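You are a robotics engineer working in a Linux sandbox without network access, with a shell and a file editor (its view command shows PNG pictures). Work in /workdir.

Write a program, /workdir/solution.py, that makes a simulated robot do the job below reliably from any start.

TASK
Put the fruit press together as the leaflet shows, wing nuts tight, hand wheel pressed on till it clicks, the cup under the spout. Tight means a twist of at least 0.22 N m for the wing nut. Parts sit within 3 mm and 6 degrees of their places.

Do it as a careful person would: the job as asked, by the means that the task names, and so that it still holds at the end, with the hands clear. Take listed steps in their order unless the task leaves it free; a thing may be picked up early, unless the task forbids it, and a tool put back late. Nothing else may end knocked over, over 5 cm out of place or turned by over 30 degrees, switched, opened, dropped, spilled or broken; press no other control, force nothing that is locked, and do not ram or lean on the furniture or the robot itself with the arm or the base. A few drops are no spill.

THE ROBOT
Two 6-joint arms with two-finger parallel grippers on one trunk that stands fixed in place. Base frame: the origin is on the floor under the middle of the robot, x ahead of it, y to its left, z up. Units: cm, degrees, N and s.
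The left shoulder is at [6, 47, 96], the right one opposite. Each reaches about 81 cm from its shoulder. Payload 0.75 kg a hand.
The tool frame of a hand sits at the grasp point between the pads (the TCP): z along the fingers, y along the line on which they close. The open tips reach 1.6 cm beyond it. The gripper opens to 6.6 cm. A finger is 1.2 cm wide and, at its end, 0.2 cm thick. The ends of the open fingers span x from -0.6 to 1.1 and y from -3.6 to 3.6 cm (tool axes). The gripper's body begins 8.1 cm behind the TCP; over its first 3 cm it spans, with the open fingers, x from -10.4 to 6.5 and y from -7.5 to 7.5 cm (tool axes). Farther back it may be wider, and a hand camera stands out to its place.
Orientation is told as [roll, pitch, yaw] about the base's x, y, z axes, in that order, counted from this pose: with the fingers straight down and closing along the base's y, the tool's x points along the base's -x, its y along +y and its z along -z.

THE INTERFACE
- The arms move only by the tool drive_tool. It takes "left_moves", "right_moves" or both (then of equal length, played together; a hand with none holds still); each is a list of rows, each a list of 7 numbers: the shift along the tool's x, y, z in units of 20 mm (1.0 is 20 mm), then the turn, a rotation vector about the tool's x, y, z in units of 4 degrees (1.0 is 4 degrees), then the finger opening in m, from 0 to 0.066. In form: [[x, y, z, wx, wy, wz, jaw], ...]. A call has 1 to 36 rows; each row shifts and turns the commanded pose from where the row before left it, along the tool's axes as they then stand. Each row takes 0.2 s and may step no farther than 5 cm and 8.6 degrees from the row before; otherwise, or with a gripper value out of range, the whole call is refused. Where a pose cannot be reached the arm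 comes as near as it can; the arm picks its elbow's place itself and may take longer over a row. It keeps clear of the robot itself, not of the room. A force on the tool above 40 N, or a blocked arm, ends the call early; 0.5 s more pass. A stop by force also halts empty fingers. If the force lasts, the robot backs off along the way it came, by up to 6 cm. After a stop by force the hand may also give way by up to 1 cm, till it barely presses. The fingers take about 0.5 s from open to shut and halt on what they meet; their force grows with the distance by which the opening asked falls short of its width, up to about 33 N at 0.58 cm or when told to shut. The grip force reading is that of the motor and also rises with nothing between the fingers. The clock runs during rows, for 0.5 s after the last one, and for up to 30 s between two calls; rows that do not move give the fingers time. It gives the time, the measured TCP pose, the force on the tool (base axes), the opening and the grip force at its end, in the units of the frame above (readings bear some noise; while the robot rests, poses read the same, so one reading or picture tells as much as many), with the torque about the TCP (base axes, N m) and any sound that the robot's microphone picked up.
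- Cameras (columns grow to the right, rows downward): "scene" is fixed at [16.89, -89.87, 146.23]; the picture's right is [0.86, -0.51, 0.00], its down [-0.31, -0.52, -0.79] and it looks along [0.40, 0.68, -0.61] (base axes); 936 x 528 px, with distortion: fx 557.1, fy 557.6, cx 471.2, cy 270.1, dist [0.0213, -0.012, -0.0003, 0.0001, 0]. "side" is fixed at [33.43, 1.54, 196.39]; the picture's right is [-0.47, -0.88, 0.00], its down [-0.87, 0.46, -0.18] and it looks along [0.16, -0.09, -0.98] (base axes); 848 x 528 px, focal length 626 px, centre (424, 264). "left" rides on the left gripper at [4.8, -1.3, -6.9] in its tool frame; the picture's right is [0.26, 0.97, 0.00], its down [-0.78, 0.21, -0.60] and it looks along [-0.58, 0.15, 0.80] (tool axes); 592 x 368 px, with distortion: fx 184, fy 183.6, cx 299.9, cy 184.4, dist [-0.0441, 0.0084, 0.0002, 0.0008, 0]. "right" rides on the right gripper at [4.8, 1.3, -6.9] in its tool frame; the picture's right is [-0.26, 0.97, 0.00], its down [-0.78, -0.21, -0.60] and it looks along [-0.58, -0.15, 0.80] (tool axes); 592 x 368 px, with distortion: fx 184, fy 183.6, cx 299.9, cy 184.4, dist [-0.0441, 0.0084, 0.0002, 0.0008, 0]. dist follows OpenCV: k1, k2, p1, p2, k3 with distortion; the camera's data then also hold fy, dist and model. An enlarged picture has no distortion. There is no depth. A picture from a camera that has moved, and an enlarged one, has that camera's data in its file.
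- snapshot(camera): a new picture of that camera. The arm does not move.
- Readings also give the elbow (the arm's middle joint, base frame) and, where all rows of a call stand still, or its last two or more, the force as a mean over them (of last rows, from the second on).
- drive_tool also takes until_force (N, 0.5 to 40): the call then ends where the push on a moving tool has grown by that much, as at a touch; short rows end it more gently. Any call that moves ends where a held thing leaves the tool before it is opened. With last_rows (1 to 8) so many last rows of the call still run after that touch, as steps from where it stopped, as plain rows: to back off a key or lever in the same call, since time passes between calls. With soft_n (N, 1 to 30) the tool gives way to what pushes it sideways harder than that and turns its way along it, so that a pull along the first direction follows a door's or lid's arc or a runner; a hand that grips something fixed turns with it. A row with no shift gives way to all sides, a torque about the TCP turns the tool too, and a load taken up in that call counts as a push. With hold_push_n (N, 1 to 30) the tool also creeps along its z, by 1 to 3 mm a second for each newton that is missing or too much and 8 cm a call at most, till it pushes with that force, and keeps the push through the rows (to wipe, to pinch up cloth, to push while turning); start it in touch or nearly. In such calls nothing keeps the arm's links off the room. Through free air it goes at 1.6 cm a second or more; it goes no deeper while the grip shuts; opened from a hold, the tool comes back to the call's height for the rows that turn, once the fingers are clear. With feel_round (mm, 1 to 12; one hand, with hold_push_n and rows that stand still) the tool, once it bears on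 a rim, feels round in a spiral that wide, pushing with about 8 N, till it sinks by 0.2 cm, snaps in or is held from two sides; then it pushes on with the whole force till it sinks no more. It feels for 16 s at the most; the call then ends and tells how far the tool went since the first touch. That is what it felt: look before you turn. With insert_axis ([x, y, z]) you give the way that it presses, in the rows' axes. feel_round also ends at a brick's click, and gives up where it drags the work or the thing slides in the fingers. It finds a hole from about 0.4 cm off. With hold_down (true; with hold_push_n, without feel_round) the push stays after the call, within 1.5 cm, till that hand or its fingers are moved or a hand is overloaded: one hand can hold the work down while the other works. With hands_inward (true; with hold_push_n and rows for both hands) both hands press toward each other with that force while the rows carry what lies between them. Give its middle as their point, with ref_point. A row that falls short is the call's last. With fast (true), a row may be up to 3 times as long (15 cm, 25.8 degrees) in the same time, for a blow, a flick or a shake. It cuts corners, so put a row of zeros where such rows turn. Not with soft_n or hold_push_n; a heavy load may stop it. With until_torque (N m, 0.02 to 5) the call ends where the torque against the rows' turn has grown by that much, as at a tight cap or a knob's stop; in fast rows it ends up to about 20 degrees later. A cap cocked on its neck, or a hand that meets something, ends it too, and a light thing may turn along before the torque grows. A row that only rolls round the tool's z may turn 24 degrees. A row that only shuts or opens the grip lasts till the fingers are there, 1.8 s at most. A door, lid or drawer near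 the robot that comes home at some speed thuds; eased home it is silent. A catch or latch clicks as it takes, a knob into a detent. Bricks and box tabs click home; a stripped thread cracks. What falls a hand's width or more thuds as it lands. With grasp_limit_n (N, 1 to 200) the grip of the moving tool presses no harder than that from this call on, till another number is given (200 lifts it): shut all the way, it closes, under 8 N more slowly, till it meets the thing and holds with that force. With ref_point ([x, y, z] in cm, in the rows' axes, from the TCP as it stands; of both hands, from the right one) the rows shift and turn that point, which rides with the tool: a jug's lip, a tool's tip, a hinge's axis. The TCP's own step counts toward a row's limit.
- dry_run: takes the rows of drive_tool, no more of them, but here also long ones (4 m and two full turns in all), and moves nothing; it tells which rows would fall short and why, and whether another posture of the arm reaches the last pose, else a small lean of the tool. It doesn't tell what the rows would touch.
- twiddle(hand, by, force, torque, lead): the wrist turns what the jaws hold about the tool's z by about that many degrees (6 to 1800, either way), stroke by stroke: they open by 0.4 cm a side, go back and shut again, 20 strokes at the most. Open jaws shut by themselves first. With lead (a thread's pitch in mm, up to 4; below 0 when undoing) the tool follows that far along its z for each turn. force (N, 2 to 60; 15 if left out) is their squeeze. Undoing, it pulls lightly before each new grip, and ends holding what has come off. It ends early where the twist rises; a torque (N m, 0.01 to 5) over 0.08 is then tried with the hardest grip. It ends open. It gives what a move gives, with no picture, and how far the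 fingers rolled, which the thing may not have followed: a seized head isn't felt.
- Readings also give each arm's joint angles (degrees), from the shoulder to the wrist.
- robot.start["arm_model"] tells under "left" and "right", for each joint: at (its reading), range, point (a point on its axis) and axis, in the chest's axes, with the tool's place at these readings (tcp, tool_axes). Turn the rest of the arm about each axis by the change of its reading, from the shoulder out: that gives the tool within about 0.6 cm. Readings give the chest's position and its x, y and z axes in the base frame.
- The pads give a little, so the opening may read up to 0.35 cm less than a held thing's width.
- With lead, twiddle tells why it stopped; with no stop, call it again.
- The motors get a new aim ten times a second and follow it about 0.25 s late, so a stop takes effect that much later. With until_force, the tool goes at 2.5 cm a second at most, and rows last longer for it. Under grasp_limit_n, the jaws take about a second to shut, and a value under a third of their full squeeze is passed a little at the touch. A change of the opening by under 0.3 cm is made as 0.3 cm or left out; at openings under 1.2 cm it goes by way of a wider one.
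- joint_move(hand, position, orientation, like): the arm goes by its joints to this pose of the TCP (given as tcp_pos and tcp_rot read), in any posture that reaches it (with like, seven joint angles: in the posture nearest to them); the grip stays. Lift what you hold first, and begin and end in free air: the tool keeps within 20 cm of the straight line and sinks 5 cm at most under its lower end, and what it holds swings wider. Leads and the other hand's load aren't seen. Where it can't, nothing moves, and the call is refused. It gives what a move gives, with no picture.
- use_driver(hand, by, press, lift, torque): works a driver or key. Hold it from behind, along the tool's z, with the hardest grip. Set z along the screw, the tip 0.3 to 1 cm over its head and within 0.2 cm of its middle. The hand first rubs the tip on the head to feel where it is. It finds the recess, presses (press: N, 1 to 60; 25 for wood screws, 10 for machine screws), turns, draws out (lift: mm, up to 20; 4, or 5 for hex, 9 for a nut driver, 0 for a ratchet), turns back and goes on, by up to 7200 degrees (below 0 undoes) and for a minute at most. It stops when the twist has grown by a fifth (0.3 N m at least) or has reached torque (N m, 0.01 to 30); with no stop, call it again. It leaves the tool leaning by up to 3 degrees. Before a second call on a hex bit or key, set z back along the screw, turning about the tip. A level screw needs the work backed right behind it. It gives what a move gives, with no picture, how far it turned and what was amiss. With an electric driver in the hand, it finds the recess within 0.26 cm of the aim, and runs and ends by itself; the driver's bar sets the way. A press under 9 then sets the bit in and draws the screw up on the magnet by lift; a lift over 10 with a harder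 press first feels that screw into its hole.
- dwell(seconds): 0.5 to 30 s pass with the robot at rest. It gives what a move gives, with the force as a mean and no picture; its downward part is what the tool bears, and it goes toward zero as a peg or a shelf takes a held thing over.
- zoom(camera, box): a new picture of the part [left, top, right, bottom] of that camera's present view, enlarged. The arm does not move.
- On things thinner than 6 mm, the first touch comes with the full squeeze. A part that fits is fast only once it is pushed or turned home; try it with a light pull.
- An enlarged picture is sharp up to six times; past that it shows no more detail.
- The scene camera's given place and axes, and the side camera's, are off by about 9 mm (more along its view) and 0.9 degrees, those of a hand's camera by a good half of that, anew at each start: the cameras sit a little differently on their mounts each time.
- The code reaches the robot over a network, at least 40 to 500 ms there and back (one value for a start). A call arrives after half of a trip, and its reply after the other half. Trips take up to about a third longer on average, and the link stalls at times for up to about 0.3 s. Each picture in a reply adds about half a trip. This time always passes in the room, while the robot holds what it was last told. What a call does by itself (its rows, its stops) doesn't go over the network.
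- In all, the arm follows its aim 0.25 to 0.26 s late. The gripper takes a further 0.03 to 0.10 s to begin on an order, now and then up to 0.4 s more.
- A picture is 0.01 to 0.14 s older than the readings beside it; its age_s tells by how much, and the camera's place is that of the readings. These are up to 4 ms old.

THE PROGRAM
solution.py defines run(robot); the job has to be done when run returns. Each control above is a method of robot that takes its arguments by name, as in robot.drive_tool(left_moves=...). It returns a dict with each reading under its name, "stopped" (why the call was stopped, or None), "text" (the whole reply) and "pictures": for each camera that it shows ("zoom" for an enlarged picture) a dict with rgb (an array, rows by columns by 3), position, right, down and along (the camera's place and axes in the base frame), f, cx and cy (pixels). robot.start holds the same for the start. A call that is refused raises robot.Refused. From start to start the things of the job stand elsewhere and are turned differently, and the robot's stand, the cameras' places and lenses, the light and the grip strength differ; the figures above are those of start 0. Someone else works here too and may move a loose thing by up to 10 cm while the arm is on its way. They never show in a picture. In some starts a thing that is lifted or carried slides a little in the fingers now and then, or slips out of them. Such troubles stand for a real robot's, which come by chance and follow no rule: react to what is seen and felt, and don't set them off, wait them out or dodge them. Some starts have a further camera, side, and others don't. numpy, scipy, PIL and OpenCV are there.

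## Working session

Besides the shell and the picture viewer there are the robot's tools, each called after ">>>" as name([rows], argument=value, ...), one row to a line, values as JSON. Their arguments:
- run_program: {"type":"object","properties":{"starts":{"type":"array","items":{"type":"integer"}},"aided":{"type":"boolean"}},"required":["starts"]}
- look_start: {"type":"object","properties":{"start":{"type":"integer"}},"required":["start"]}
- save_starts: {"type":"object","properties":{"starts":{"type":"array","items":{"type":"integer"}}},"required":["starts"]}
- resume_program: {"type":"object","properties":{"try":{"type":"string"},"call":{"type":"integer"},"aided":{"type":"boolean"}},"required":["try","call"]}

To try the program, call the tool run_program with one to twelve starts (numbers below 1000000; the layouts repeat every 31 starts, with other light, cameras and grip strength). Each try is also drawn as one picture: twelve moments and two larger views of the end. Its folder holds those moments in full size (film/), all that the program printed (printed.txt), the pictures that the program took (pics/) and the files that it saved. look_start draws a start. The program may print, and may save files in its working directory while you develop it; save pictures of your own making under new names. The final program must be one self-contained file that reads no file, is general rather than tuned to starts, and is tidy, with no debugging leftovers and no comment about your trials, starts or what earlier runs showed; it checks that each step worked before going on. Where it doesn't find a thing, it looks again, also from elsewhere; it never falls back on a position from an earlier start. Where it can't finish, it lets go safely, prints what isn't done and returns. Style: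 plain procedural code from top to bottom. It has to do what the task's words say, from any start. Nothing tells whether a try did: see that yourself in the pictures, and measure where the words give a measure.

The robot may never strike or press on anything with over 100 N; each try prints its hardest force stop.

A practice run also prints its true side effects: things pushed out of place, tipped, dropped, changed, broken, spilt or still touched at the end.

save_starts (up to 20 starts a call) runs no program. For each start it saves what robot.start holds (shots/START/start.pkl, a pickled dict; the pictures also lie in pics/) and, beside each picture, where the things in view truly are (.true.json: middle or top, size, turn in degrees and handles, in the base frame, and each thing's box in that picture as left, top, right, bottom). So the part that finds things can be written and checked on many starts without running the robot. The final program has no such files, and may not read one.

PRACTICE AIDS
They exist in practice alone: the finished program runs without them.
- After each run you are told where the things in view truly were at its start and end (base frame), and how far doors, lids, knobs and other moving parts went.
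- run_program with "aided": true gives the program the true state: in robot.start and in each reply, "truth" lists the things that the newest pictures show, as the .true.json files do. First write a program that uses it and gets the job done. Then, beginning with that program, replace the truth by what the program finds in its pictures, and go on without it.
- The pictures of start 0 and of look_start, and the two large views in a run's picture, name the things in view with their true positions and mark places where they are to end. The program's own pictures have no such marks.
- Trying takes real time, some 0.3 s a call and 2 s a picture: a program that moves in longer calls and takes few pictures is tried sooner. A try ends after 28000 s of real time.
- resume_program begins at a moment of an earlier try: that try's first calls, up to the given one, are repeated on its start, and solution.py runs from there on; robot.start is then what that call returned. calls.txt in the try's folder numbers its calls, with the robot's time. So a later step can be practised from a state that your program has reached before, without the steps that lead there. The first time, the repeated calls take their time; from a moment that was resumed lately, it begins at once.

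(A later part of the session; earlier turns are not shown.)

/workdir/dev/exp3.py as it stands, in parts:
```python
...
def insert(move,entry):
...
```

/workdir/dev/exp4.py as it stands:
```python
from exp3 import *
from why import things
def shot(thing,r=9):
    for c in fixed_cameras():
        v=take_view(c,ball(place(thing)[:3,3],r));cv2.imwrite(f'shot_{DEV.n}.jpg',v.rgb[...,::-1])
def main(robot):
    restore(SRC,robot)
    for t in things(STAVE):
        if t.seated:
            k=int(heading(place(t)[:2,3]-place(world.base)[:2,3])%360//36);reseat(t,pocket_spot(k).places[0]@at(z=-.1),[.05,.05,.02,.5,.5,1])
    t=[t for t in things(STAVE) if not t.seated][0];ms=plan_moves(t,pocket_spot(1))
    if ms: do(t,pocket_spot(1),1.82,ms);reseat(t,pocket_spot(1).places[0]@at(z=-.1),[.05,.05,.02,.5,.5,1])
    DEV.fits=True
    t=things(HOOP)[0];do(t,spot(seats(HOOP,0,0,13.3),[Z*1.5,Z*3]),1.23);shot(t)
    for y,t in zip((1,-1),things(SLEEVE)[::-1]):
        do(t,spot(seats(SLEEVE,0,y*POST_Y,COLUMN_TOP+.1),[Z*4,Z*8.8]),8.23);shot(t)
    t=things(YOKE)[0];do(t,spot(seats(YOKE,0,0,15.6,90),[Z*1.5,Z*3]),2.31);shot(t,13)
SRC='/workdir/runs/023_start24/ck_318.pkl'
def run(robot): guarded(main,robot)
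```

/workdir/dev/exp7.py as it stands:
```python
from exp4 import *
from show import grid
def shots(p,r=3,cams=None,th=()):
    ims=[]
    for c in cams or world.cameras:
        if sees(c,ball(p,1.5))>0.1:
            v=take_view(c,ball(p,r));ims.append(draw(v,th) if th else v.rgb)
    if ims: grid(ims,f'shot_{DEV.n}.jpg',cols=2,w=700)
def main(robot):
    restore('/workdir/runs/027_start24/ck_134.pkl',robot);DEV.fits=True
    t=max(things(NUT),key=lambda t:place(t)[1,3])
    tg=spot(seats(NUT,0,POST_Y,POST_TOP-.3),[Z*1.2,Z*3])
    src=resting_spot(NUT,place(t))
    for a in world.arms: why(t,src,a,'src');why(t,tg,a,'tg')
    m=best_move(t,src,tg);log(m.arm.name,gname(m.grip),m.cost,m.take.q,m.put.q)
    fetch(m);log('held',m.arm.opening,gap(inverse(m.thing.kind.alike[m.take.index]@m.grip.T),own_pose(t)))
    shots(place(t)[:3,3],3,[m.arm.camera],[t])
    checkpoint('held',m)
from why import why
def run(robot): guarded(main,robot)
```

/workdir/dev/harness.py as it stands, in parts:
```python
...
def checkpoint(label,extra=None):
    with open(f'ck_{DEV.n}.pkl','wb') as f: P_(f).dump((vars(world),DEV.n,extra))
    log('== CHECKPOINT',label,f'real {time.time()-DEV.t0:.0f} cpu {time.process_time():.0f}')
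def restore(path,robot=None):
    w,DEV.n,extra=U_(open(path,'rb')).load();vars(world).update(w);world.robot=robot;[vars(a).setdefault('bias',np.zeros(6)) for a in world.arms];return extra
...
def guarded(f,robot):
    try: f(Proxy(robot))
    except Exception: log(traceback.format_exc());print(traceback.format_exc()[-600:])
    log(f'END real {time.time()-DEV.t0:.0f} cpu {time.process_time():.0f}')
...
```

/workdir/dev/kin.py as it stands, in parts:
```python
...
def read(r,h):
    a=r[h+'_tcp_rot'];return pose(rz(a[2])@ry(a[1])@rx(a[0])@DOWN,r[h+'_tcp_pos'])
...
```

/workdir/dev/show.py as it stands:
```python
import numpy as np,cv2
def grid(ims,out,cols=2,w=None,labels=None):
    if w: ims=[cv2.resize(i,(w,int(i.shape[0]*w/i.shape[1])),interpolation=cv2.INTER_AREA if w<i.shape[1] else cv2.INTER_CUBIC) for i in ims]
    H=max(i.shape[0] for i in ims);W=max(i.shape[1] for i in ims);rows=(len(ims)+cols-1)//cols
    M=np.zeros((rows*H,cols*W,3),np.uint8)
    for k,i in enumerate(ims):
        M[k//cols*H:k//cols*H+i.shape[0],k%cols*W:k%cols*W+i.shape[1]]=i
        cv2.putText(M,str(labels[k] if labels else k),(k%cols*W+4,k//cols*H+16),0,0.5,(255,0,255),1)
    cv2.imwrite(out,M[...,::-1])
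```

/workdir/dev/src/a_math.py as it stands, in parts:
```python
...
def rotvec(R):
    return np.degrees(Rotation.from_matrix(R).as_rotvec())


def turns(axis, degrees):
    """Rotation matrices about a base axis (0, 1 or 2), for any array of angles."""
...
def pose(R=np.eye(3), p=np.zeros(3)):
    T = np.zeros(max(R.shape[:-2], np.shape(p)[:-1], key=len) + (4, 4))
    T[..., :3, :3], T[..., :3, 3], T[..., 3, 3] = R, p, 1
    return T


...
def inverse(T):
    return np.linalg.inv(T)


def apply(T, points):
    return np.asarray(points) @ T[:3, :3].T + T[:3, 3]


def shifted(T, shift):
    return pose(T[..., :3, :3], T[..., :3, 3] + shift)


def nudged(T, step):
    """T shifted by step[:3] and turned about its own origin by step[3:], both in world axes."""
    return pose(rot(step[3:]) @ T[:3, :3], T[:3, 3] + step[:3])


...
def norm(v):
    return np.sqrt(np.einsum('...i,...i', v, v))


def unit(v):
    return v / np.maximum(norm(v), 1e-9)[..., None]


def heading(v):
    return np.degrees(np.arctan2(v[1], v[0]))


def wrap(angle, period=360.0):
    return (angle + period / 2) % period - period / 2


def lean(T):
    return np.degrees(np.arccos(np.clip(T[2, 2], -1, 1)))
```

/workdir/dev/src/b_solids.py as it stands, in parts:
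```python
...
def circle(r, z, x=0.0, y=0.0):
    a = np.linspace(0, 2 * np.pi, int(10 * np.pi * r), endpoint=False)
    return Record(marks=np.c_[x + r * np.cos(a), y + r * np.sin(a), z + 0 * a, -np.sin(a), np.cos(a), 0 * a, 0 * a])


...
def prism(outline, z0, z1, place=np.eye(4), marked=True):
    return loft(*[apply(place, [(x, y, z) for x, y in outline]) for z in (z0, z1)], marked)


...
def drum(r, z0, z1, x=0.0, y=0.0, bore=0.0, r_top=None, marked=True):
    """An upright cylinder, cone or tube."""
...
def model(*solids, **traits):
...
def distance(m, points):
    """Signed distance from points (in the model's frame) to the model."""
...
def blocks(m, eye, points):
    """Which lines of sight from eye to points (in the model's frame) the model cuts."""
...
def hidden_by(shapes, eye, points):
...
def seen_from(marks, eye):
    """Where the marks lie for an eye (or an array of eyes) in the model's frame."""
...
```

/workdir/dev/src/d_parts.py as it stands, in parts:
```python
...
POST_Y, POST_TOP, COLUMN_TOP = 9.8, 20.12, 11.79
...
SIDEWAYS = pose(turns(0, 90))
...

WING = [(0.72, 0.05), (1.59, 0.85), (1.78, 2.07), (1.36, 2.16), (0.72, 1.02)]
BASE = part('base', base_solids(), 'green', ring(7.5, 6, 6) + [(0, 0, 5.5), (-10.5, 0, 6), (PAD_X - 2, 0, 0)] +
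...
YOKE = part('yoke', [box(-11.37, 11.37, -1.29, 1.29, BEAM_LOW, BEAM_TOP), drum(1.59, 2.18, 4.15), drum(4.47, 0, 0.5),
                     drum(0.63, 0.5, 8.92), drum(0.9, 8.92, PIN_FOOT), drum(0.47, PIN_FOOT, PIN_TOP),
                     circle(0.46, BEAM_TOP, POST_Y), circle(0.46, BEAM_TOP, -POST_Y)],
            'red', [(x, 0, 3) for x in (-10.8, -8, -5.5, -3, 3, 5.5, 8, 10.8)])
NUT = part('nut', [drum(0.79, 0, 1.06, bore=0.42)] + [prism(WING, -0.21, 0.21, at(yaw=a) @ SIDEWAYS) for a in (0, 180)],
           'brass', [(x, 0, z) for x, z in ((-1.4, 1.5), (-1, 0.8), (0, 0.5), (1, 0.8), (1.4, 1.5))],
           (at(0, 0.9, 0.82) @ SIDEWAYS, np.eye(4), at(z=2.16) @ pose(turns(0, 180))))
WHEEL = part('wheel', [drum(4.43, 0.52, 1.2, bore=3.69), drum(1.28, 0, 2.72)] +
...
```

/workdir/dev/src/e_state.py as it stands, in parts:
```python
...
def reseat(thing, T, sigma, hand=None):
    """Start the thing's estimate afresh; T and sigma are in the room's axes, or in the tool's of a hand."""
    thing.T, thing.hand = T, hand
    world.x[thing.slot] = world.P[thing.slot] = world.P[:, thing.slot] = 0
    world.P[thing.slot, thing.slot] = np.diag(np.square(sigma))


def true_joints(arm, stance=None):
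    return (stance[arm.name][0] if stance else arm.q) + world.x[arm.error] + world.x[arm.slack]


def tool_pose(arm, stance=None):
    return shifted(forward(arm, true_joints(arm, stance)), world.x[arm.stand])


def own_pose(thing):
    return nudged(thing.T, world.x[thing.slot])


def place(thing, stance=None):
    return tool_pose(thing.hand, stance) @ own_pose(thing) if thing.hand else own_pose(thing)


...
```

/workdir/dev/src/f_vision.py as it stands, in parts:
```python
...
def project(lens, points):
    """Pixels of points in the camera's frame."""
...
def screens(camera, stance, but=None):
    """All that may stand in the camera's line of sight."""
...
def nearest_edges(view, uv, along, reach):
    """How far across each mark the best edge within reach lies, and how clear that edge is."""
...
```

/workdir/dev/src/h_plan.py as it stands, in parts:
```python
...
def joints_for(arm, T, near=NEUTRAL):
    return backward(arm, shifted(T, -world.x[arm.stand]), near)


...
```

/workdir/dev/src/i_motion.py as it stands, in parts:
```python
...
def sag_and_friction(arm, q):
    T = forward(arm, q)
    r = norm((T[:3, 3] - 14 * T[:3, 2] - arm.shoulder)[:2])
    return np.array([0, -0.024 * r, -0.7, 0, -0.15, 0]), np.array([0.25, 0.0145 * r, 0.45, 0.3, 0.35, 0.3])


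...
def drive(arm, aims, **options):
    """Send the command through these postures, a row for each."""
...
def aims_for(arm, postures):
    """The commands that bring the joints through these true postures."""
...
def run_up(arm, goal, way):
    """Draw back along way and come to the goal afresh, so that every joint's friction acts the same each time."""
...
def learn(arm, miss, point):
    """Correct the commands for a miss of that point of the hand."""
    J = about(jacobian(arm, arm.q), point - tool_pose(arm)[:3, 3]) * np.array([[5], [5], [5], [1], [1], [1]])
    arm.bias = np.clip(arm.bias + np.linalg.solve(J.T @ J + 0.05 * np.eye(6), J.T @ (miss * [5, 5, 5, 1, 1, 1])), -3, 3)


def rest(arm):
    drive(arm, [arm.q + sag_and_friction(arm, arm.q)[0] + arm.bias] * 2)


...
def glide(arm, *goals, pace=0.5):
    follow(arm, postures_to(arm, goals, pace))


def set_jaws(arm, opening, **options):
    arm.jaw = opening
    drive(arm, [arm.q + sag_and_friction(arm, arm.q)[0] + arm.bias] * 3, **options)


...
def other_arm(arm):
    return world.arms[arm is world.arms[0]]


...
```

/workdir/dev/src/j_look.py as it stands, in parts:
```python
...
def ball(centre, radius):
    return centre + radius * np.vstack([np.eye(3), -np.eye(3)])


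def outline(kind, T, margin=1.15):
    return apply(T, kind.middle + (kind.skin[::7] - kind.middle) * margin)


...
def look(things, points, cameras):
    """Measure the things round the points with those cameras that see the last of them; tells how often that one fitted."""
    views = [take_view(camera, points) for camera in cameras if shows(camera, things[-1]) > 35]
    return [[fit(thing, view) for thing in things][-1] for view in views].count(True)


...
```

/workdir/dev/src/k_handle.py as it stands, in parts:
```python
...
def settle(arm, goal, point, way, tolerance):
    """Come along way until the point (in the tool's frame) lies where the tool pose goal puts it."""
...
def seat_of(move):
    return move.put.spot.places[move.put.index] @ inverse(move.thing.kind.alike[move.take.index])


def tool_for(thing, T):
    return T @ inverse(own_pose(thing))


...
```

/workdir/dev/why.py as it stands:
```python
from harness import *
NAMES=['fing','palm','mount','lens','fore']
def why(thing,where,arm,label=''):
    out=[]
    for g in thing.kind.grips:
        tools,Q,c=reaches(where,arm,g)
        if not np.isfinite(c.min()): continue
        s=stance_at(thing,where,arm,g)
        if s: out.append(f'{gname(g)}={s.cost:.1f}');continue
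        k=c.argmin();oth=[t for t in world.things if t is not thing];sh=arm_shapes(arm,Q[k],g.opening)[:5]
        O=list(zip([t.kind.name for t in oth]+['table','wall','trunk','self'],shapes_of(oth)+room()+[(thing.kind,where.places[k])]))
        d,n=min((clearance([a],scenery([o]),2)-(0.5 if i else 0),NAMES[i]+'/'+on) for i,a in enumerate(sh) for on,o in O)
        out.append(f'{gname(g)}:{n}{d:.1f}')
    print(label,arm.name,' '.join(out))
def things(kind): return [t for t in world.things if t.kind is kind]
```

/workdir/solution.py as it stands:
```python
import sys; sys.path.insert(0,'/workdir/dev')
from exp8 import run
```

View /workdir/runs/029_start24/views.jpg

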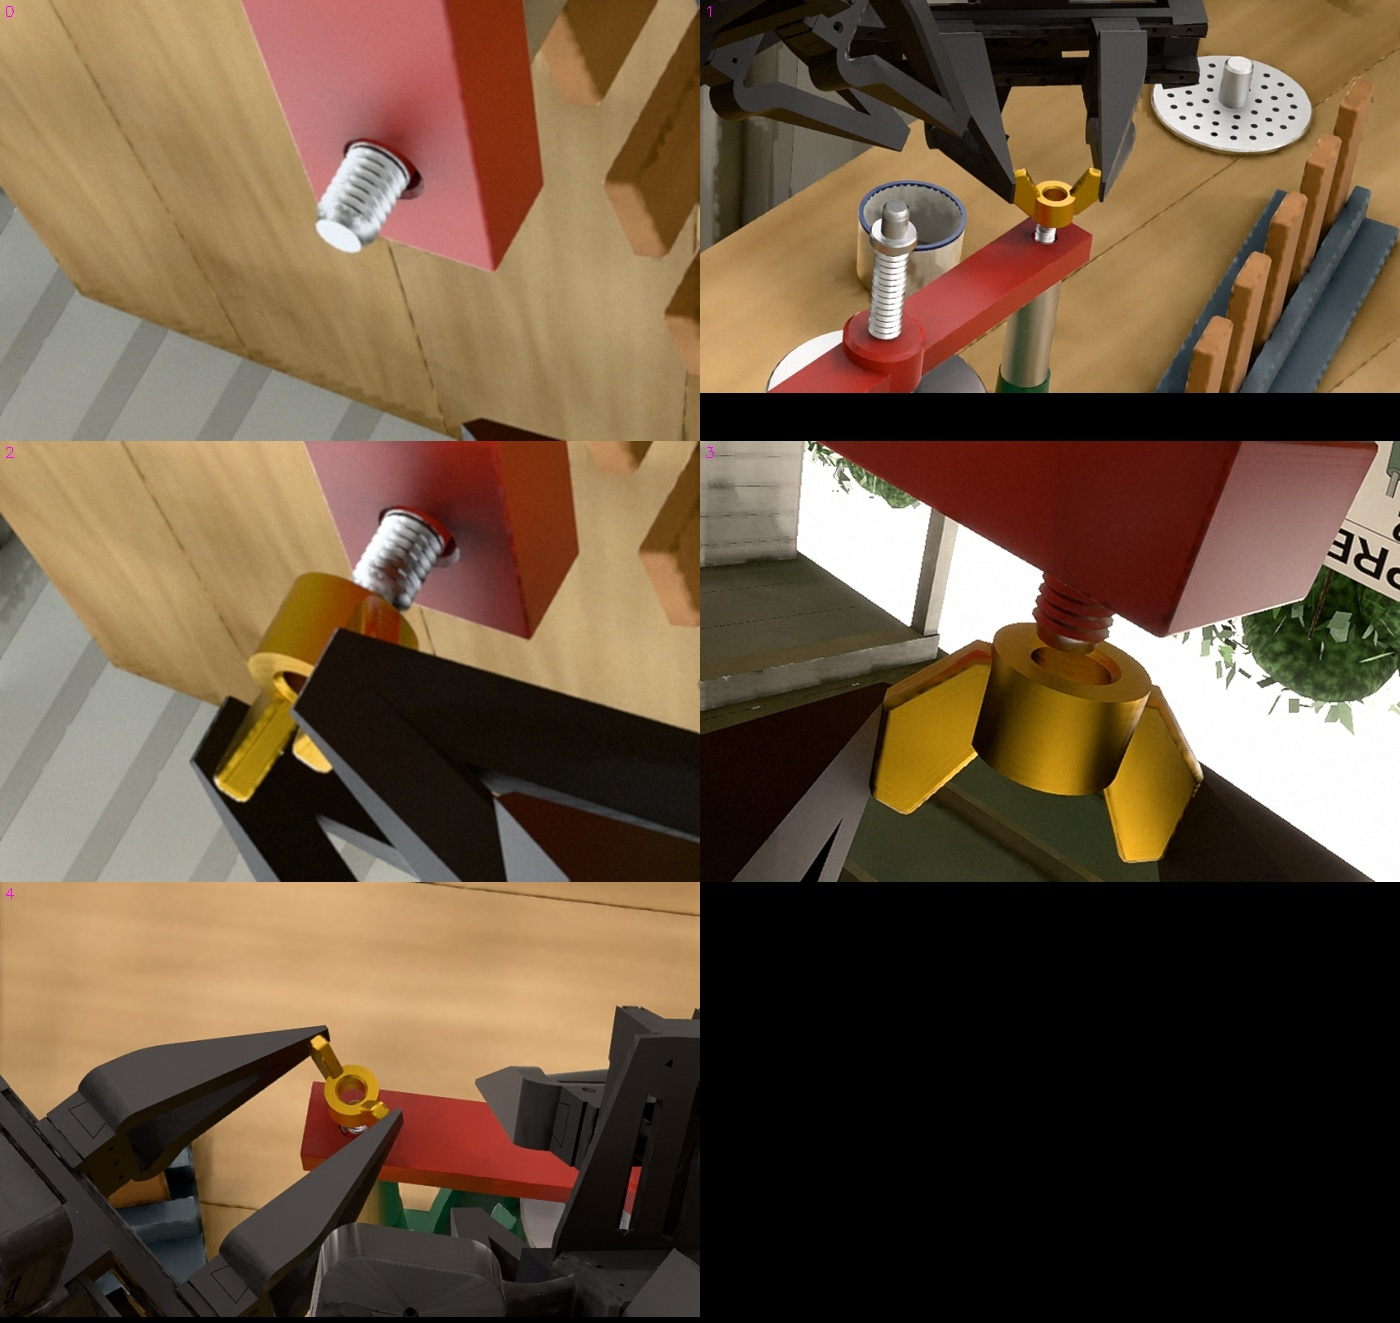

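```bash
cd /workdir/dev; cat > t_nutfit.py <<'E'
from exp7 import *
from scipy.optimize import minimize,least_squares
V=restore('/workdir/runs/029_start24/views.pkl')
arm=[a for a in world.arms if a.held][0];t=arm.held
def mk(p):
    r,h,b,th=p[:4];W=[(.72,p[4]),(p[5],p[6]),(p[7],p[8]),(p[9],p[10]),(.72,p[11])]
    return model(drum(r,0,h,bore=b),*[prism(W,-th,th,at(yaw=a)@SIDEWAYS) for a in(0,180)],name='nut')
p0=np.array([.79,1.06,.42,.21,.05,1.59,.85,1.78,2.07,1.36,2.16,1.02])
T0=place(t);VV=V[1:]
def pts(p,k,v,sel=None):
    r,h,b,th=p[:4];W=np.array([(.72,p[4]),(p[5],p[6]),(p[7],p[8]),(p[9],p[10]),(.72,p[11])])
    T=nudged(T0,p[12:18]);C=place(v.camera,v.stance);eye=apply(inverse(T),C[:3,3])
    M=[];a=np.linspace(0,2*np.pi,40,endpoint=False)
    for rr in(r,b):
        for z in(0,h): M.append(np.c_[rr*np.cos(a),rr*np.sin(a),z+0*a,-np.sin(a),np.cos(a),0*a,0*a])
    for s in(1,-1): M.append(np.array([[0,0,z,0,0,1,s*r] for z in np.linspace(.1,.9,8)*h]))
    for sx in(1,-1):
        for sy in(1,-1):
            for i in range(4):
                A,B=[np.array([sx*W[j,0],sy*th,W[j,1]]) for j in(i,i+1)]
                M.append(np.array([[*(A+(B-A)*u),*unit(B-A),0] for u in np.linspace(.15,.85,7)]))
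    M=np.vstack(M);P=seen_from(M,eye)
    if sel is None:
        sel=~blocks(mk(p),eye,P)&~hidden_by(screens(v.camera,v.stance,t),C[:3,3],apply(T,P))&((distance(mk(p),M[:,:3])>-.03)|(M[:,6]!=0))
        return sel
    L=inverse(C)@T;uv=project(v.lens,apply(L,P[sel]))+p[18+2*k:20+2*k]*v.lens.f[0]/L[2,3]
    al=unit(project(v.lens,apply(L,P[sel]+.02*M[sel,3:6]))+p[18+2*k:20+2*k]*v.lens.f[0]/L[2,3]-uv)
    return uv,al,v.lens.f[0]/L[2,3]
p=np.r_[p0,np.zeros(6+8)];prior=p.copy();sg=np.r_[[.1]*12,[.2]*3,[4]*3,[.04]*8]
for it,reach in enumerate([.2,.2,.15,.12,.1,.08,.06,.06]):
    obs=[]
    for k,v in enumerate(VV):
        sel=pts(p,k,v);uv,al,sc=pts(p,k,v,sel);o,c=nearest_edges(v,uv,al,max(reach*sc,3));n=np.c_[-al[:,1],al[:,0]]
        obs.append((sel,uv+o[:,None]*n,n,c))
    def res(p):
        R=[(p-prior)/sg]
        for k,(v,(sel,tg,n,c)) in enumerate(zip(VV,obs)):
            uv,al,sc=pts(p,k,v,sel);R.append(np.sum((uv-tg)*n,1)/sc*np.sqrt(c)/.025)
        return np.concatenate(R)
    p=least_squares(res,p,loss='soft_l1').x
print(p[:12],p[12:18],p[18:])
ims=[]
for k,v in enumerate(VV):
    uv,al,sc=pts(p,k,v,pts(p,k,v));c=uv.mean(0).astype(int);R=int(2.3*sc);s=350/R
    im=cv2.warpAffine(v.rgb,np.array([[s,0,350-s*c[0]],[0,s,300-s*c[1]]]),(700,600),flags=cv2.INTER_CUBIC)
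    for u in (uv-c)*s+[350,300]: cv2.circle(im,(int(u[0]),int(u[1])),1,(255,0,255),-1)
    ims.append(im)
grid(ims,'/tmp/m.png',cols=2)
E
python3 t_nutfit.py
```

```text
[ 0.84  1.1   0.5   0.23 -0.08  1.71  0.85  1.72  2.07  1.32  2.22  1.24] [ 0.13 -0.13  0.01  0.54 -1.15 -0.2 ] [ 0.01  0.03  0.1  -0.01  0.02  0.04 -0.08  0.09]
```

View /tmp/m.png

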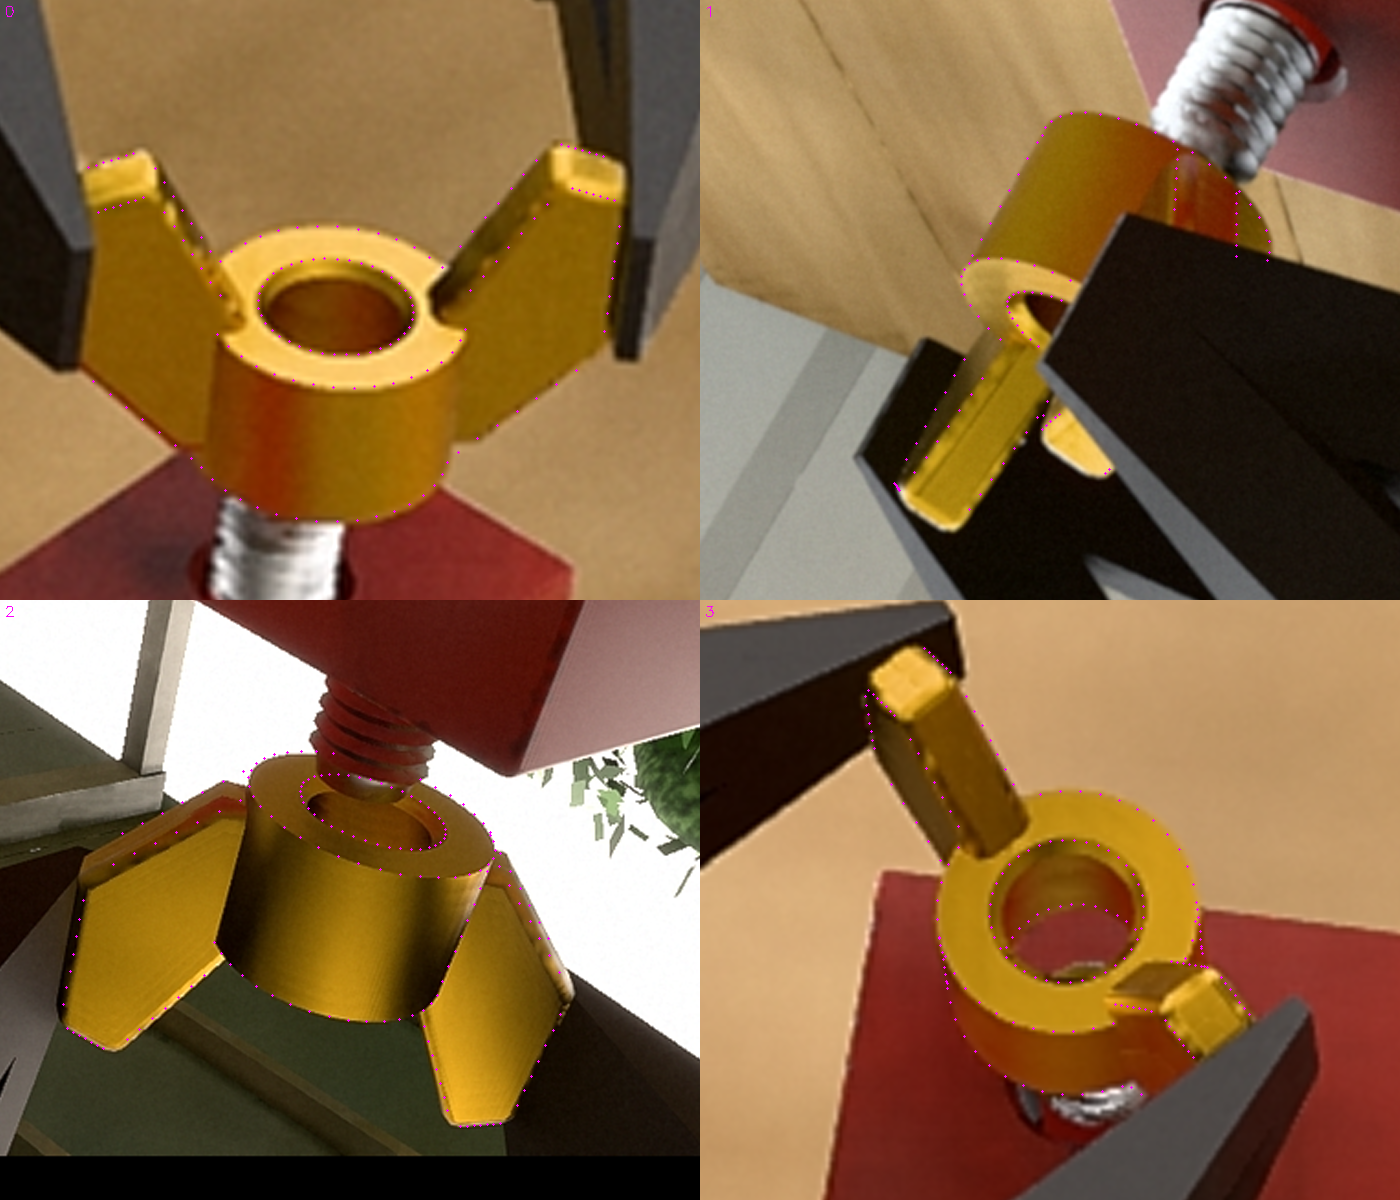

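```bash
cd /workdir; python3 - <<'E'
f='dev/src/d_parts.py';s=open(f).read()
s=s.replace("WING = [(0.72, 0.05), (1.59, 0.85), (1.78, 2.07), (1.36, 2.16), (0.72, 1.02)]","WING = [(0.8, 0.0), (1.72, 0.85), (1.75, 2.07), (1.32, 2.22), (0.62, 1.1)]")
s=s.replace("drum(0.79, 0, 1.06, bore=0.42)] + [prism(WING, -0.21, 0.21,","drum(0.84, 0, 1.1, bore=0.48)] + [prism(WING, -0.23, 0.23,")
s=s.replace("(at(0, 0.9, 0.82) @ SIDEWAYS, np.eye(4), at(z=2.16)","(at(0, 0.9, 0.84) @ SIDEWAYS, np.eye(4), at(z=2.22)")
open(f,'w').write(s)
E
cat > dev/exp9.py <<'E'
from exp7 import *
def main(robot):
    m=restore('/workdir/runs/029_start24/ck_165.pkl',robot);DEV.fits=True
    arm,t=m.arm,m.thing;o=other_arm(arm);yoke=things(YOKE)[0]
    reseat(t,own_pose(t),[.2,.1,.2,1.5,3,1.5],arm)
    top=apply(place(world.base),[0,POST_Y,POST_TOP])
    rel=inverse(place(world.base))@seat_of(m);seat=lambda up=0: shifted(place(world.base)@rel,Z*up)
    err=lambda: apply(inverse(seat()),place(t)[:3,3])*10
    foot=lambda: own_pose(t)[:3,3]
    entry=.3
    pts=lambda: np.vstack([outline(t.kind,place(t)),ball(seat(entry)[:3,3],4)])
    rest(arm)
    look([world.base,yoke,t],pts(),world.cameras);log('looked',err(),sig(t,place(t)[:3,3]))
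    DEV.fits=False
    settle(arm,tool_for(t,seat(entry+.4)),foot(),Z*.8,.15);log('settled',err(),arm.bias)
    for k in range(3):
        run_up(arm,tool_for(t,seat(entry-.6)),Z*1.2);e=err();log('peck',e-[0,0,10*entry],rotvec(seat()[:3,:3].T@place(t)[:3,:3]))
        shots(top+[0,0,.5],2,[a.camera for a in world.arms],[t,yoke])
        if k==2 or norm(e[:2])<.6: break
        miss=gap(place(t),seat());miss[2:]=0;learn(arm,.8*miss,place(t)[:3,3])
    checkpoint('on',m)
def run(robot): guarded(main,robot)
E
sed -i 's/exp8/exp9/' solution.py
```

```text
(no output)
```

>>> resume_program(try="029_start24", call=165, aided=true)

```text
start 24: the program ran to its end; ended at 330 s after 9 calls; force stops 0; side effects: fp nut0 is still touched; picture: runs/030_start24/film.png
truly, at the start (base frame, cm): oak stave middle [46.8, 39.7, 79.3], turned -73.0 degrees; oak stave middle [48.3, 34.7, 79.3], turned -73.0 degrees; oak stave middle [49.9, 29.7, 79.3], turned -73.0 degrees; oak stave middle [51.4, 24.8, 79.3], turned -73.0 degrees; oak stave middle [52.9, 19.8, 79.3], turned -73.0 degrees; oak stave middle [42.9, -15.0, 79.3], turned -92.0 degrees; oak stave middle [42.7, -20.1, 79.3], turned -92.0 degrees; oak stave middle [42.5, -25.3, 79.3], turned -92.0 degrees; oak stave middle [42.3, -30.5, 79.3], turned -92.0 degrees; oak stave middle [42.1, -35.7, 79.3], turned -92.0 degrees; post sleeve middle [30.8, 30.0, 77.0], turned 165.0 degrees; post sleeve middle [29.5, 10.4, 77.0], turned -160.0 degrees; strainer disc middle [36.3, 45.8, 75.5], turned 2.0 degrees; basket hoop middle [56.7, -22.2, 74.7], turned -113.0 degrees; press yoke middle [67.0, 37.6, 79.3], turned -68.0 degrees; enamel juice cup middle [33.4, 22.0, 75.9], turned 28.0 degrees
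truly, at the end (base frame, cm): oak stave middle [46.8, 39.7, 79.3], turned -73.0 degrees; oak stave middle [48.3, 34.7, 79.3], turned -73.0 degrees; oak stave middle [49.9, 29.7, 79.3], turned -73.0 degrees; oak stave middle [51.4, 24.8, 79.3], turned -73.0 degrees; oak stave middle [52.9, 19.8, 79.3], turned -73.0 degrees; oak stave middle [42.9, -15.0, 79.3], turned -92.0 degrees; oak stave middle [42.7, -20.1, 79.3], turned -92.0 degrees; oak stave middle [42.5, -25.3, 79.3], turned -92.0 degrees; oak stave middle [42.3, -30.5, 79.3], turned -92.0 degrees; oak stave middle [42.1, -35.7, 79.3], turned -92.0 degrees; post sleeve middle [50.0, 9.7, 88.8], turned 111.0 degrees; post sleeve middle [50.0, -9.8, 88.8], turned 177.0 degrees; strainer disc middle [36.3, 45.8, 75.5], turned 2.0 degrees; basket hoop middle [56.7, -22.2, 74.7], turned -113.0 degrees; press yoke middle [50.0, 0.1, 94.9], turned -90.0 degrees; enamel juice cup middle [33.4, 22.0, 75.9], turned 28.0 degrees
```

```bash
cd /workdir; cat runs/030_start24/log.txt; ls runs/030_start24; python3 - <<'E'
import sys;sys.path.insert(0,'dev')
from show import grid
import cv2,glob
F=sorted(glob.glob('runs/030_start24/shot*.jpg'))
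grid([cv2.imread(f)[...,::-1] for f in F],'/tmp/m.png',cols=1)
E
```

```text
[170]   fit scene f3504 base 49 q0.87 s0.7 [-0.01  0.01  0.01  0.    0.    0.  ]
[170]   fit scene f3504 yoke 350 q0.88 s1.0 [ 0.01  0.   -0.01 -0.02 -0.02 -0.  ]
[170]   fit scene f3504 nut 112 q0.84 s0.8 [ 0.07 -0.01 -0.03 -0.35 -1.01  0.48]
[170]   fit right f855 yoke 90 q0.94 s0.6 [-0.01  0.    0.    0.01 -0.    0.  ]
[170]   fit right f855 nut 78 q0.78 s1.6 [ 0.04 -0.06  0.08 -0.26 -0.19 -0.08]
[170]   fit left f334 yoke 350 q0.75 s0.8 [-0.   -0.   -0.01 -0.04  0.06  0.03]
[170]   fit left f334 nut 112 q0.76 s1.5 [ 0.01 -0.01 -0.01 -0.21 -0.29 -0.09]
[170]   fit side f4089 base 54 q0.71 s0.4 [ 0.01  0.    0.    0.   -0.01 -0.  ]
[170]   fit side f4089 yoke 119 q0.94 s1.0 [-0.    0.01 -0.01 -0.    0.01 -0.  ]
[170]   fit side f4089 nut 120 q0.79 s0.8 [-0.    0.01 -0.   -0.15 -0.18 -0.06]
[170] looked [-1.08 -1.35  5.93] [0.1  0.11 0.13]
[171] settled [-0.16 -0.65  6.83] [ 0.04 -0.05  0.25  0.56  0.05 -0.23]
[172] peck [-0.26 -0.52 -1.26] [-0.72  0.   -0.01]
[174] == CHECKPOINT on real 61 cpu 1
[174] END real 61 cpu 1
calls.txt
ck_174.pkl
film
film.png
log.txt
ov
pics
printed.txt
shot_174.jpg
solution.py
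```

View /tmp/m.png

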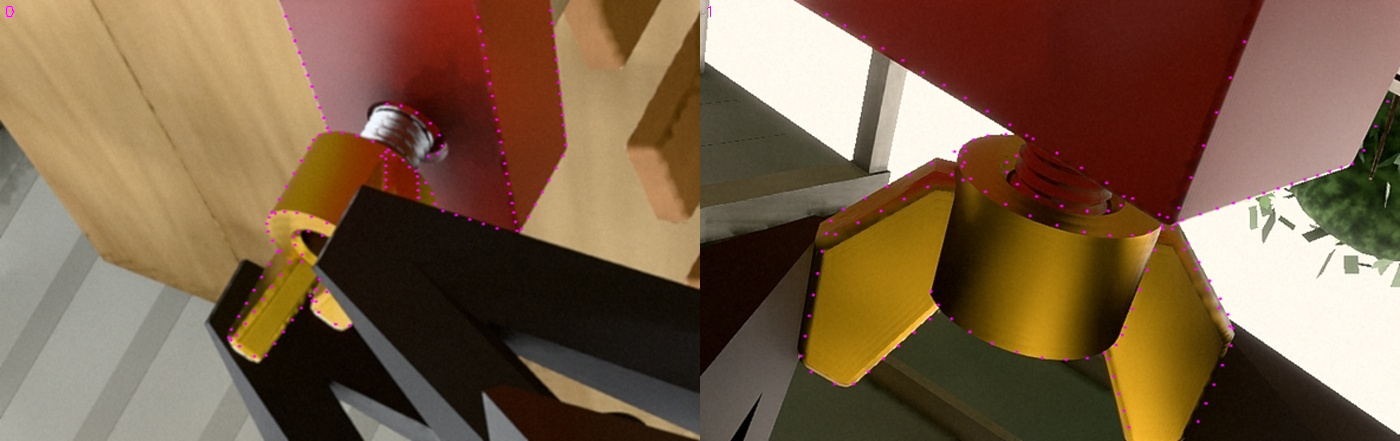

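```bash
cd /workdir; cat > dev/exp10.py <<'E'
from exp7 import *
def swung(T,axis,a,dz=0): return at(*axis[:2],dz,a)@at(*-axis[:2])@T
def nut_state(t):
    L=inverse(place(world.base)@at(0,POST_Y,POST_TOP))@place(t);return np.r_[L[:3,3]*10,lean(L),heading(L[:,0])]
def main(robot):
    m=restore('/workdir/runs/030_start24/ck_174.pkl',robot);DEV.fits=False
    arm,t=m.arm,m.thing;o=other_arm(arm);yoke=things(YOKE)[0]
    top=apply(place(world.base),[0,POST_Y,POST_TOP])
    log('start',nut_state(t),arm.q)
    T0=tool_pose(arm)
    for a in range(-10,-71,-10):
        glide(arm,*[swung(T0,top,a+d,-0.4) for d in (7.5,5,2.5,0)]);log(a,nut_state(t),arm.aim-arm.q-sag_and_friction(arm,arm.q)[0],DEV.reply['left_ft_force'],DEV.reply['left_ft_torque'])
    shots(top+[0,0,.5],2,[a.camera for a in world.arms],[t,yoke])
    checkpoint('turned',m)
    T1=tool_pose(arm)
    glide(arm,shifted(T1,Z*.8));log('lift',nut_state(t))
    shots(top+[0,0,.5],2,[a.camera for a in world.arms],[t,yoke])
    checkpoint('lifted',m)
def run(robot): guarded(main,robot)
E
sed -i 's/exp9/exp10/' solution.py
cat > dev/sh.py <<'E'
import sys,glob,cv2
sys.path.insert(0,'/workdir/dev')
from show import grid
d=sorted(glob.glob('/workdir/runs/*'+(sys.argv[1] if len(sys.argv)>1 else '')+'*'))[-1]
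print(d);print(open(d+'/log.txt').read()[-6000:])
F=sorted(glob.glob(d+'/shot*.jpg'),key=lambda f:int(f.split('_')[-1][:-4]))
if F: grid([cv2.imread(f)[...,::-1] for f in F],'/tmp/m.png',cols=1 if len(F)<4 else 2,w=None if len(F)<4 else 800,labels=[f.split('_')[-1] for f in F])
E
```

```text
(no output)
```

>>> resume_program(try="030_start24", call=174, aided=true)

```text
start 24: the program ran to its end; ended at 344 s after 12 calls; force stops 0; side effects: fp nut0 is still touched; picture: runs/031_start24/film.png
truly, at the start (base frame, cm): oak stave middle [46.8, 39.7, 79.3], turned -73.0 degrees; oak stave middle [48.3, 34.7, 79.3], turned -73.0 degrees; oak stave middle [49.9, 29.7, 79.3], turned -73.0 degrees; oak stave middle [51.4, 24.8, 79.3], turned -73.0 degrees; oak stave middle [52.9, 19.8, 79.3], turned -73.0 degrees; oak stave middle [42.9, -15.0, 79.3], turned -92.0 degrees; oak stave middle [42.7, -20.1, 79.3], turned -92.0 degrees; oak stave middle [42.5, -25.3, 79.3], turned -92.0 degrees; oak stave middle [42.3, -30.5, 79.3], turned -92.0 degrees; oak stave middle [42.1, -35.7, 79.3], turned -92.0 degrees; post sleeve middle [30.8, 30.0, 77.0], turned 165.0 degrees; post sleeve middle [29.5, 10.4, 77.0], turned -160.0 degrees; strainer disc middle [36.3, 45.8, 75.5], turned 2.0 degrees; basket hoop middle [56.7, -22.2, 74.7], turned -113.0 degrees; press yoke middle [67.0, 37.6, 79.3], turned -68.0 degrees; enamel juice cup middle [33.4, 22.0, 75.9], turned 28.0 degrees
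truly, at the end (base frame, cm): oak stave middle [46.8, 39.7, 79.3], turned -73.0 degrees; oak stave middle [48.3, 34.7, 79.3], turned -73.0 degrees; oak stave middle [49.9, 29.7, 79.3], turned -73.0 degrees; oak stave middle [51.4, 24.8, 79.3], turned -73.0 degrees; oak stave middle [52.9, 19.8, 79.3], turned -73.0 degrees; oak stave middle [42.9, -15.0, 79.3], turned -92.0 degrees; oak stave middle [42.7, -20.1, 79.3], turned -92.0 degrees; oak stave middle [42.5, -25.3, 79.3], turned -92.0 degrees; oak stave middle [42.3, -30.5, 79.3], turned -92.0 degrees; oak stave middle [42.1, -35.7, 79.3], turned -92.0 degrees; post sleeve middle [50.0, 9.7, 88.8], turned 111.0 degrees; post sleeve middle [50.0, -9.8, 88.8], turned 177.0 degrees; strainer disc middle [36.3, 45.8, 75.5], turned 2.0 degrees; basket hoop middle [56.7, -22.2, 74.7], turned -113.0 degrees; press yoke middle [50.0, 0.1, 94.9], turned -90.0 degrees; enamel juice cup middle [33.4, 22.0, 75.9], turned 28.0 degrees
```

```bash
cd /workdir; python3 dev/sh.py
```

```text
/workdir/runs/031_start24
[174] start [-0.02 -0.14 -1.32  0.74 47.99] [-37.67  27.57 115.29   4.29 -50.22  -5.92]
[175] -10 [-0.08 -0.44 -1.52  1.26 37.77] [ 0.18  0.84 -0.14  0.58 -0.01 -0.28] [-6.2, 4.3, 4.3] [0.1, 0.02, 0.08]
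[176] -20 [ 0.06 -0.31 -1.75  1.06 27.79] [ 0.19  0.89 -0.07  0.55 -0.21 -0.21] [-3.7, 1.9, 3.5] [-0.14, 0.02, 0.15]
[177] -30 [ 0.28 -0.19 -1.57  0.95 17.95] [ 0.25  0.99 -0.1   0.73 -0.36 -0.24] [-3.3, 0.5, 3.4] [-0.14, 0.02, 0.12]
[178] -40 [ 0.38 -0.19 -1.8   0.82  7.91] [ 0.25  0.98 -0.01  0.64 -0.36 -0.15] [-3.1, -1.3, 2.7] [-0.11, -0.03, 0.16]
[179] -50 [ 0.37 -0.18 -1.95  0.71 -1.85] [ 0.3   1.12 -0.23  0.83 -0.54 -0.27] [-3.1, -1.8, 4.6] [0.01, 0.01, 0.17]
[180] -60 [  0.53  -0.27  -1.79   0.67 -11.92] [ 0.29  1.1  -0.08  0.78 -0.47 -0.15] [-2.9, -0.7, 4.7] [-0.1, -0.06, 0.18]
[181] -70 [  0.88  -0.23  -1.94   0.32 -21.53] [ 0.09  1.47 -0.59  0.65 -0.91 -0.31] [-5.4, -1.4, 4.8] [-0.19, 0.07, 0.19]
[183] == CHECKPOINT turned real 32 cpu 1
[184] lift [  0.99   0.    -2.25   0.64 -21.55]
[186] == CHECKPOINT lifted real 36 cpu 1
[186] END real 36 cpu 1
```

View /tmp/m.png

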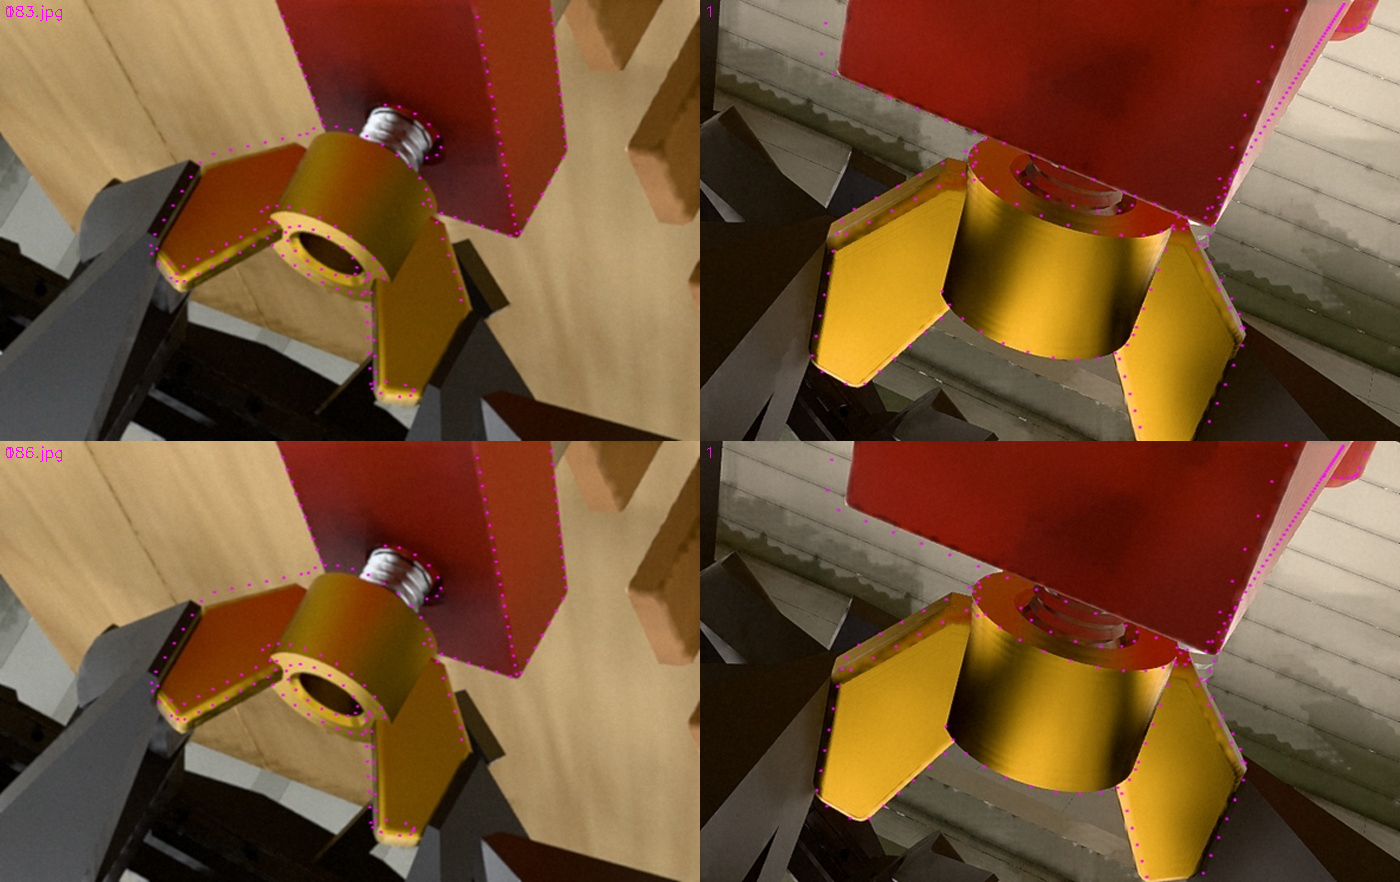

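```bash
cd /workdir; cat > dev/exp11.py <<'E'
from exp10 import *
def round_post(point,azimuth):
    R=turns(2,azimuth+180)@turns(1,90);return pose(R,point-R@[PAD_X_OFFSET,0,.7])
def swing(arm,point,a1,jaw,pace=7.5,**options):
    a0=heading(-tool_pose(arm)[:,2]);a1=a0+wrap(a1-a0);n=int(abs(a1-a0)/pace)+3
    sh=np.cumsum(np.minimum(np.minimum(np.arange(n),np.arange(n)[::-1])*.4+.3,1));sh/=sh[-1]
    q=true_joints(arm);P=[]
    for s in sh: q=joints_for(arm,round_post(point,a0+(a1-a0)*s),q);P.append(q)
    arm.jaw=jaw
    return drive(arm,[arm.aim,*aims_for(arm,P)],**options)
def hand_state(arm,point):
    T=tool_pose(arm);a=heading(-T[:,2]);G=round_post(point,a);return np.r_[G[:3,:3].T@(T[:3,3]-G[:3,3])*10,a]
def main(robot):
    m=restore('/workdir/runs/031_start24/ck_183.pkl',robot);DEV.fits=False
    arm,t=m.arm,m.thing;o=other_arm(arm);yoke=things(YOKE)[0]
    top=apply(place(world.base),[0,POST_Y,POST_TOP]);mid=heading(arm.shoulder-top)
    rest(arm);reseat(t,place(t),[.1,.1,.1,1,1,3]);arm.held=None;set_jaws(arm,5.2)
    def see():
        world.P[t.slot,t.slot]+=np.diag([0,0,.1,0,0,8])**2
        look([yoke,t],ball(top,3),[o.camera]);log('nut',nut_state(t));shots(top+[0,0,.5],2,[a.camera for a in world.arms],[t,yoke])
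    see()
    w=heading(place(t)[:,0]);z=place(t)[2,3];arm.bias*=0
    for k in range(9):
        point=np.r_[top[:2],z+1.55]
        a=mid+45-(mid+45-w+3)%90+3 if k==0 else mid+45
        swing(arm,point,a,5.2);log('back',hand_state(arm,point))
        miss=gap(tool_pose(arm),round_post(point,a))
        if k: learn(arm,.7*miss,point)
        r=swing(arm,point,mid-45,0);log('  stroke',arm.opening,hand_state(arm,point),r['left_ft_force'],r['left_ft_torque'],r['t'])
        z-=.125*(a-mid+45)/360
        reseat(t,at(*top[:2],z,heading(place(t)[:,0])-(a-mid+45)),[.05,.05,.1,.5,.5,5])
        if k%4==0: see()
    checkpoint('turned',(m,z))
def run(robot): guarded(main,robot)
E
sed -i 's/exp10/exp11/' solution.py
```

```text
(no output)
```

>>> resume_program(try="031_start24", call=183, aided=true)

```text
start 24: the program ran to its end; ended at 424 s after 32 calls; force stops 0; side effects: fp nut0 is still touched; picture: runs/032_start24/film.png
truly, at the start (base frame, cm): oak stave middle [46.8, 39.7, 79.3], turned -73.0 degrees; oak stave middle [48.3, 34.7, 79.3], turned -73.0 degrees; oak stave middle [49.9, 29.7, 79.3], turned -73.0 degrees; oak stave middle [51.4, 24.8, 79.3], turned -73.0 degrees; oak stave middle [52.9, 19.8, 79.3], turned -73.0 degrees; oak stave middle [42.9, -15.0, 79.3], turned -92.0 degrees; oak stave middle [42.7, -20.1, 79.3], turned -92.0 degrees; oak stave middle [42.5, -25.3, 79.3], turned -92.0 degrees; oak stave middle [42.3, -30.5, 79.3], turned -92.0 degrees; oak stave middle [42.1, -35.7, 79.3], turned -92.0 degrees; post sleeve middle [30.8, 30.0, 77.0], turned 165.0 degrees; post sleeve middle [29.5, 10.4, 77.0], turned -160.0 degrees; strainer disc middle [36.3, 45.8, 75.5], turned 2.0 degrees; basket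 hoop middle [56.7, -22.2, 74.7], turned -113.0 degrees; press yoke middle [67.0, 37.6, 79.3], turned -68.0 degrees; enamel juice cup middle [33.4, 22.0, 75.9], turned 28.0 degrees
truly, at the end (base frame, cm): oak stave middle [46.8, 39.7, 79.3], turned -73.0 degrees; oak stave middle [48.3, 34.7, 79.3], turned -73.0 degrees; oak stave middle [49.9, 29.7, 79.3], turned -73.0 degrees; oak stave middle [51.4, 24.8, 79.3], turned -73.0 degrees; oak stave middle [52.9, 19.8, 79.3], turned -73.0 degrees; oak stave middle [42.9, -15.0, 79.3], turned -92.0 degrees; oak stave middle [42.7, -20.1, 79.3], turned -92.0 degrees; oak stave middle [42.5, -25.3, 79.3], turned -92.0 degrees; oak stave middle [42.3, -30.5, 79.3], turned -92.0 degrees; oak stave middle [42.1, -35.7, 79.3], turned -92.0 degrees; post sleeve middle [50.0, 9.7, 88.8], turned 111.0 degrees; post sleeve middle [50.0, -9.8, 88.8], turned 177.0 degrees; strainer disc middle [36.3, 45.8, 75.5], turned 2.0 degrees; basket hoop middle [56.7, -22.2, 74.7], turned -113.0 degrees; press yoke middle [50.0, 0.1, 94.9], turned -90.0 degrees; enamel juice cup middle [33.4, 22.0, 75.9], turned 28.0 degrees
```

```bash
cd /workdir; python3 dev/sh.py
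```

```text
/workdir/runs/032_start24
[186] nut [ -0.59  -0.84  -1.1    0.55 -21.77]
[189] back [ -1.31   0.22   1.18 158.11]
[190]   stroke 0.37 [-2.6   1.14  0.89 95.47] [-3.0, -1.6, 2.5] [0.06, 0.06, 0.15] 353.7
[191] nut [ -0.3   -0.34  -1.54   0.04 -82.  ]
[194] back [   2.49    0.24   -0.93 -174.43]
[195]   stroke 3.48 [ 2.54  0.52 -0.93 95.48] [-3.5, 0.1, 0.3] [0.01, 0.1, 0.17] 363.6
[196] back [   0.78   -0.26   -0.91 -174.59]
[197]   stroke 1.55 [ 1.08  0.54 -0.55 95.39] [-2.1, -0.9, 1.2] [0.03, 0.06, 0.19] 372.1
[198] back [   0.35    0.46   -0.01 -174.87]
[199]   stroke 3.48 [ 0.87  0.46  0.12 95.08] [-1.4, -1.8, 0.8] [-0.05, 0.02, 0.21] 380.1
[200] back [   0.44    0.06    0.45 -174.71]
[201]   stroke 1.48 [-0.36  0.88  0.67 95.33] [-0.5, -3.7, 1.0] [-0.03, 0.12, 0.19] 388.6
[202] nut [ -0.54  -0.78  -2.46   0.09 -84.89]
[205] back [   0.1    -0.68   -0.3  -175.02]
[206]   stroke 3.48 [-0.19  0.44  0.08 95.37] [-1.9, -1.8, 0.7] [-0.05, 0.07, 0.16] 397.9
[207] back [  -0.37   -0.09   -0.53 -174.84]
[208]   stroke 1.52 [-0.19  0.57 -0.31 95.33] [-2.4, -0.9, 0.6] [-0.07, 0.01, 0.18] 406.1
[209] back [  -0.02   -0.34    0.13 -174.86]
[210]   stroke 3.48 [ 0.09  0.45 -0.02 95.35] [-0.7, -2.9, 1.1] [0.13, 0.11, 0.25] 414.1
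[211] back [  -0.31   -0.1    -0.23 -174.64]
[212]   stroke 1.52 [-0.24  0.84 -0.17 95.42] [-1.9, -1.7, 1.2] [0.01, 0.11, 0.18] 422.2
[213] nut [ -0.59  -0.77  -3.78   0.15 -87.24]
[215] == CHECKPOINT turned real 121 cpu 2
[215] END real 121 cpu 2
```

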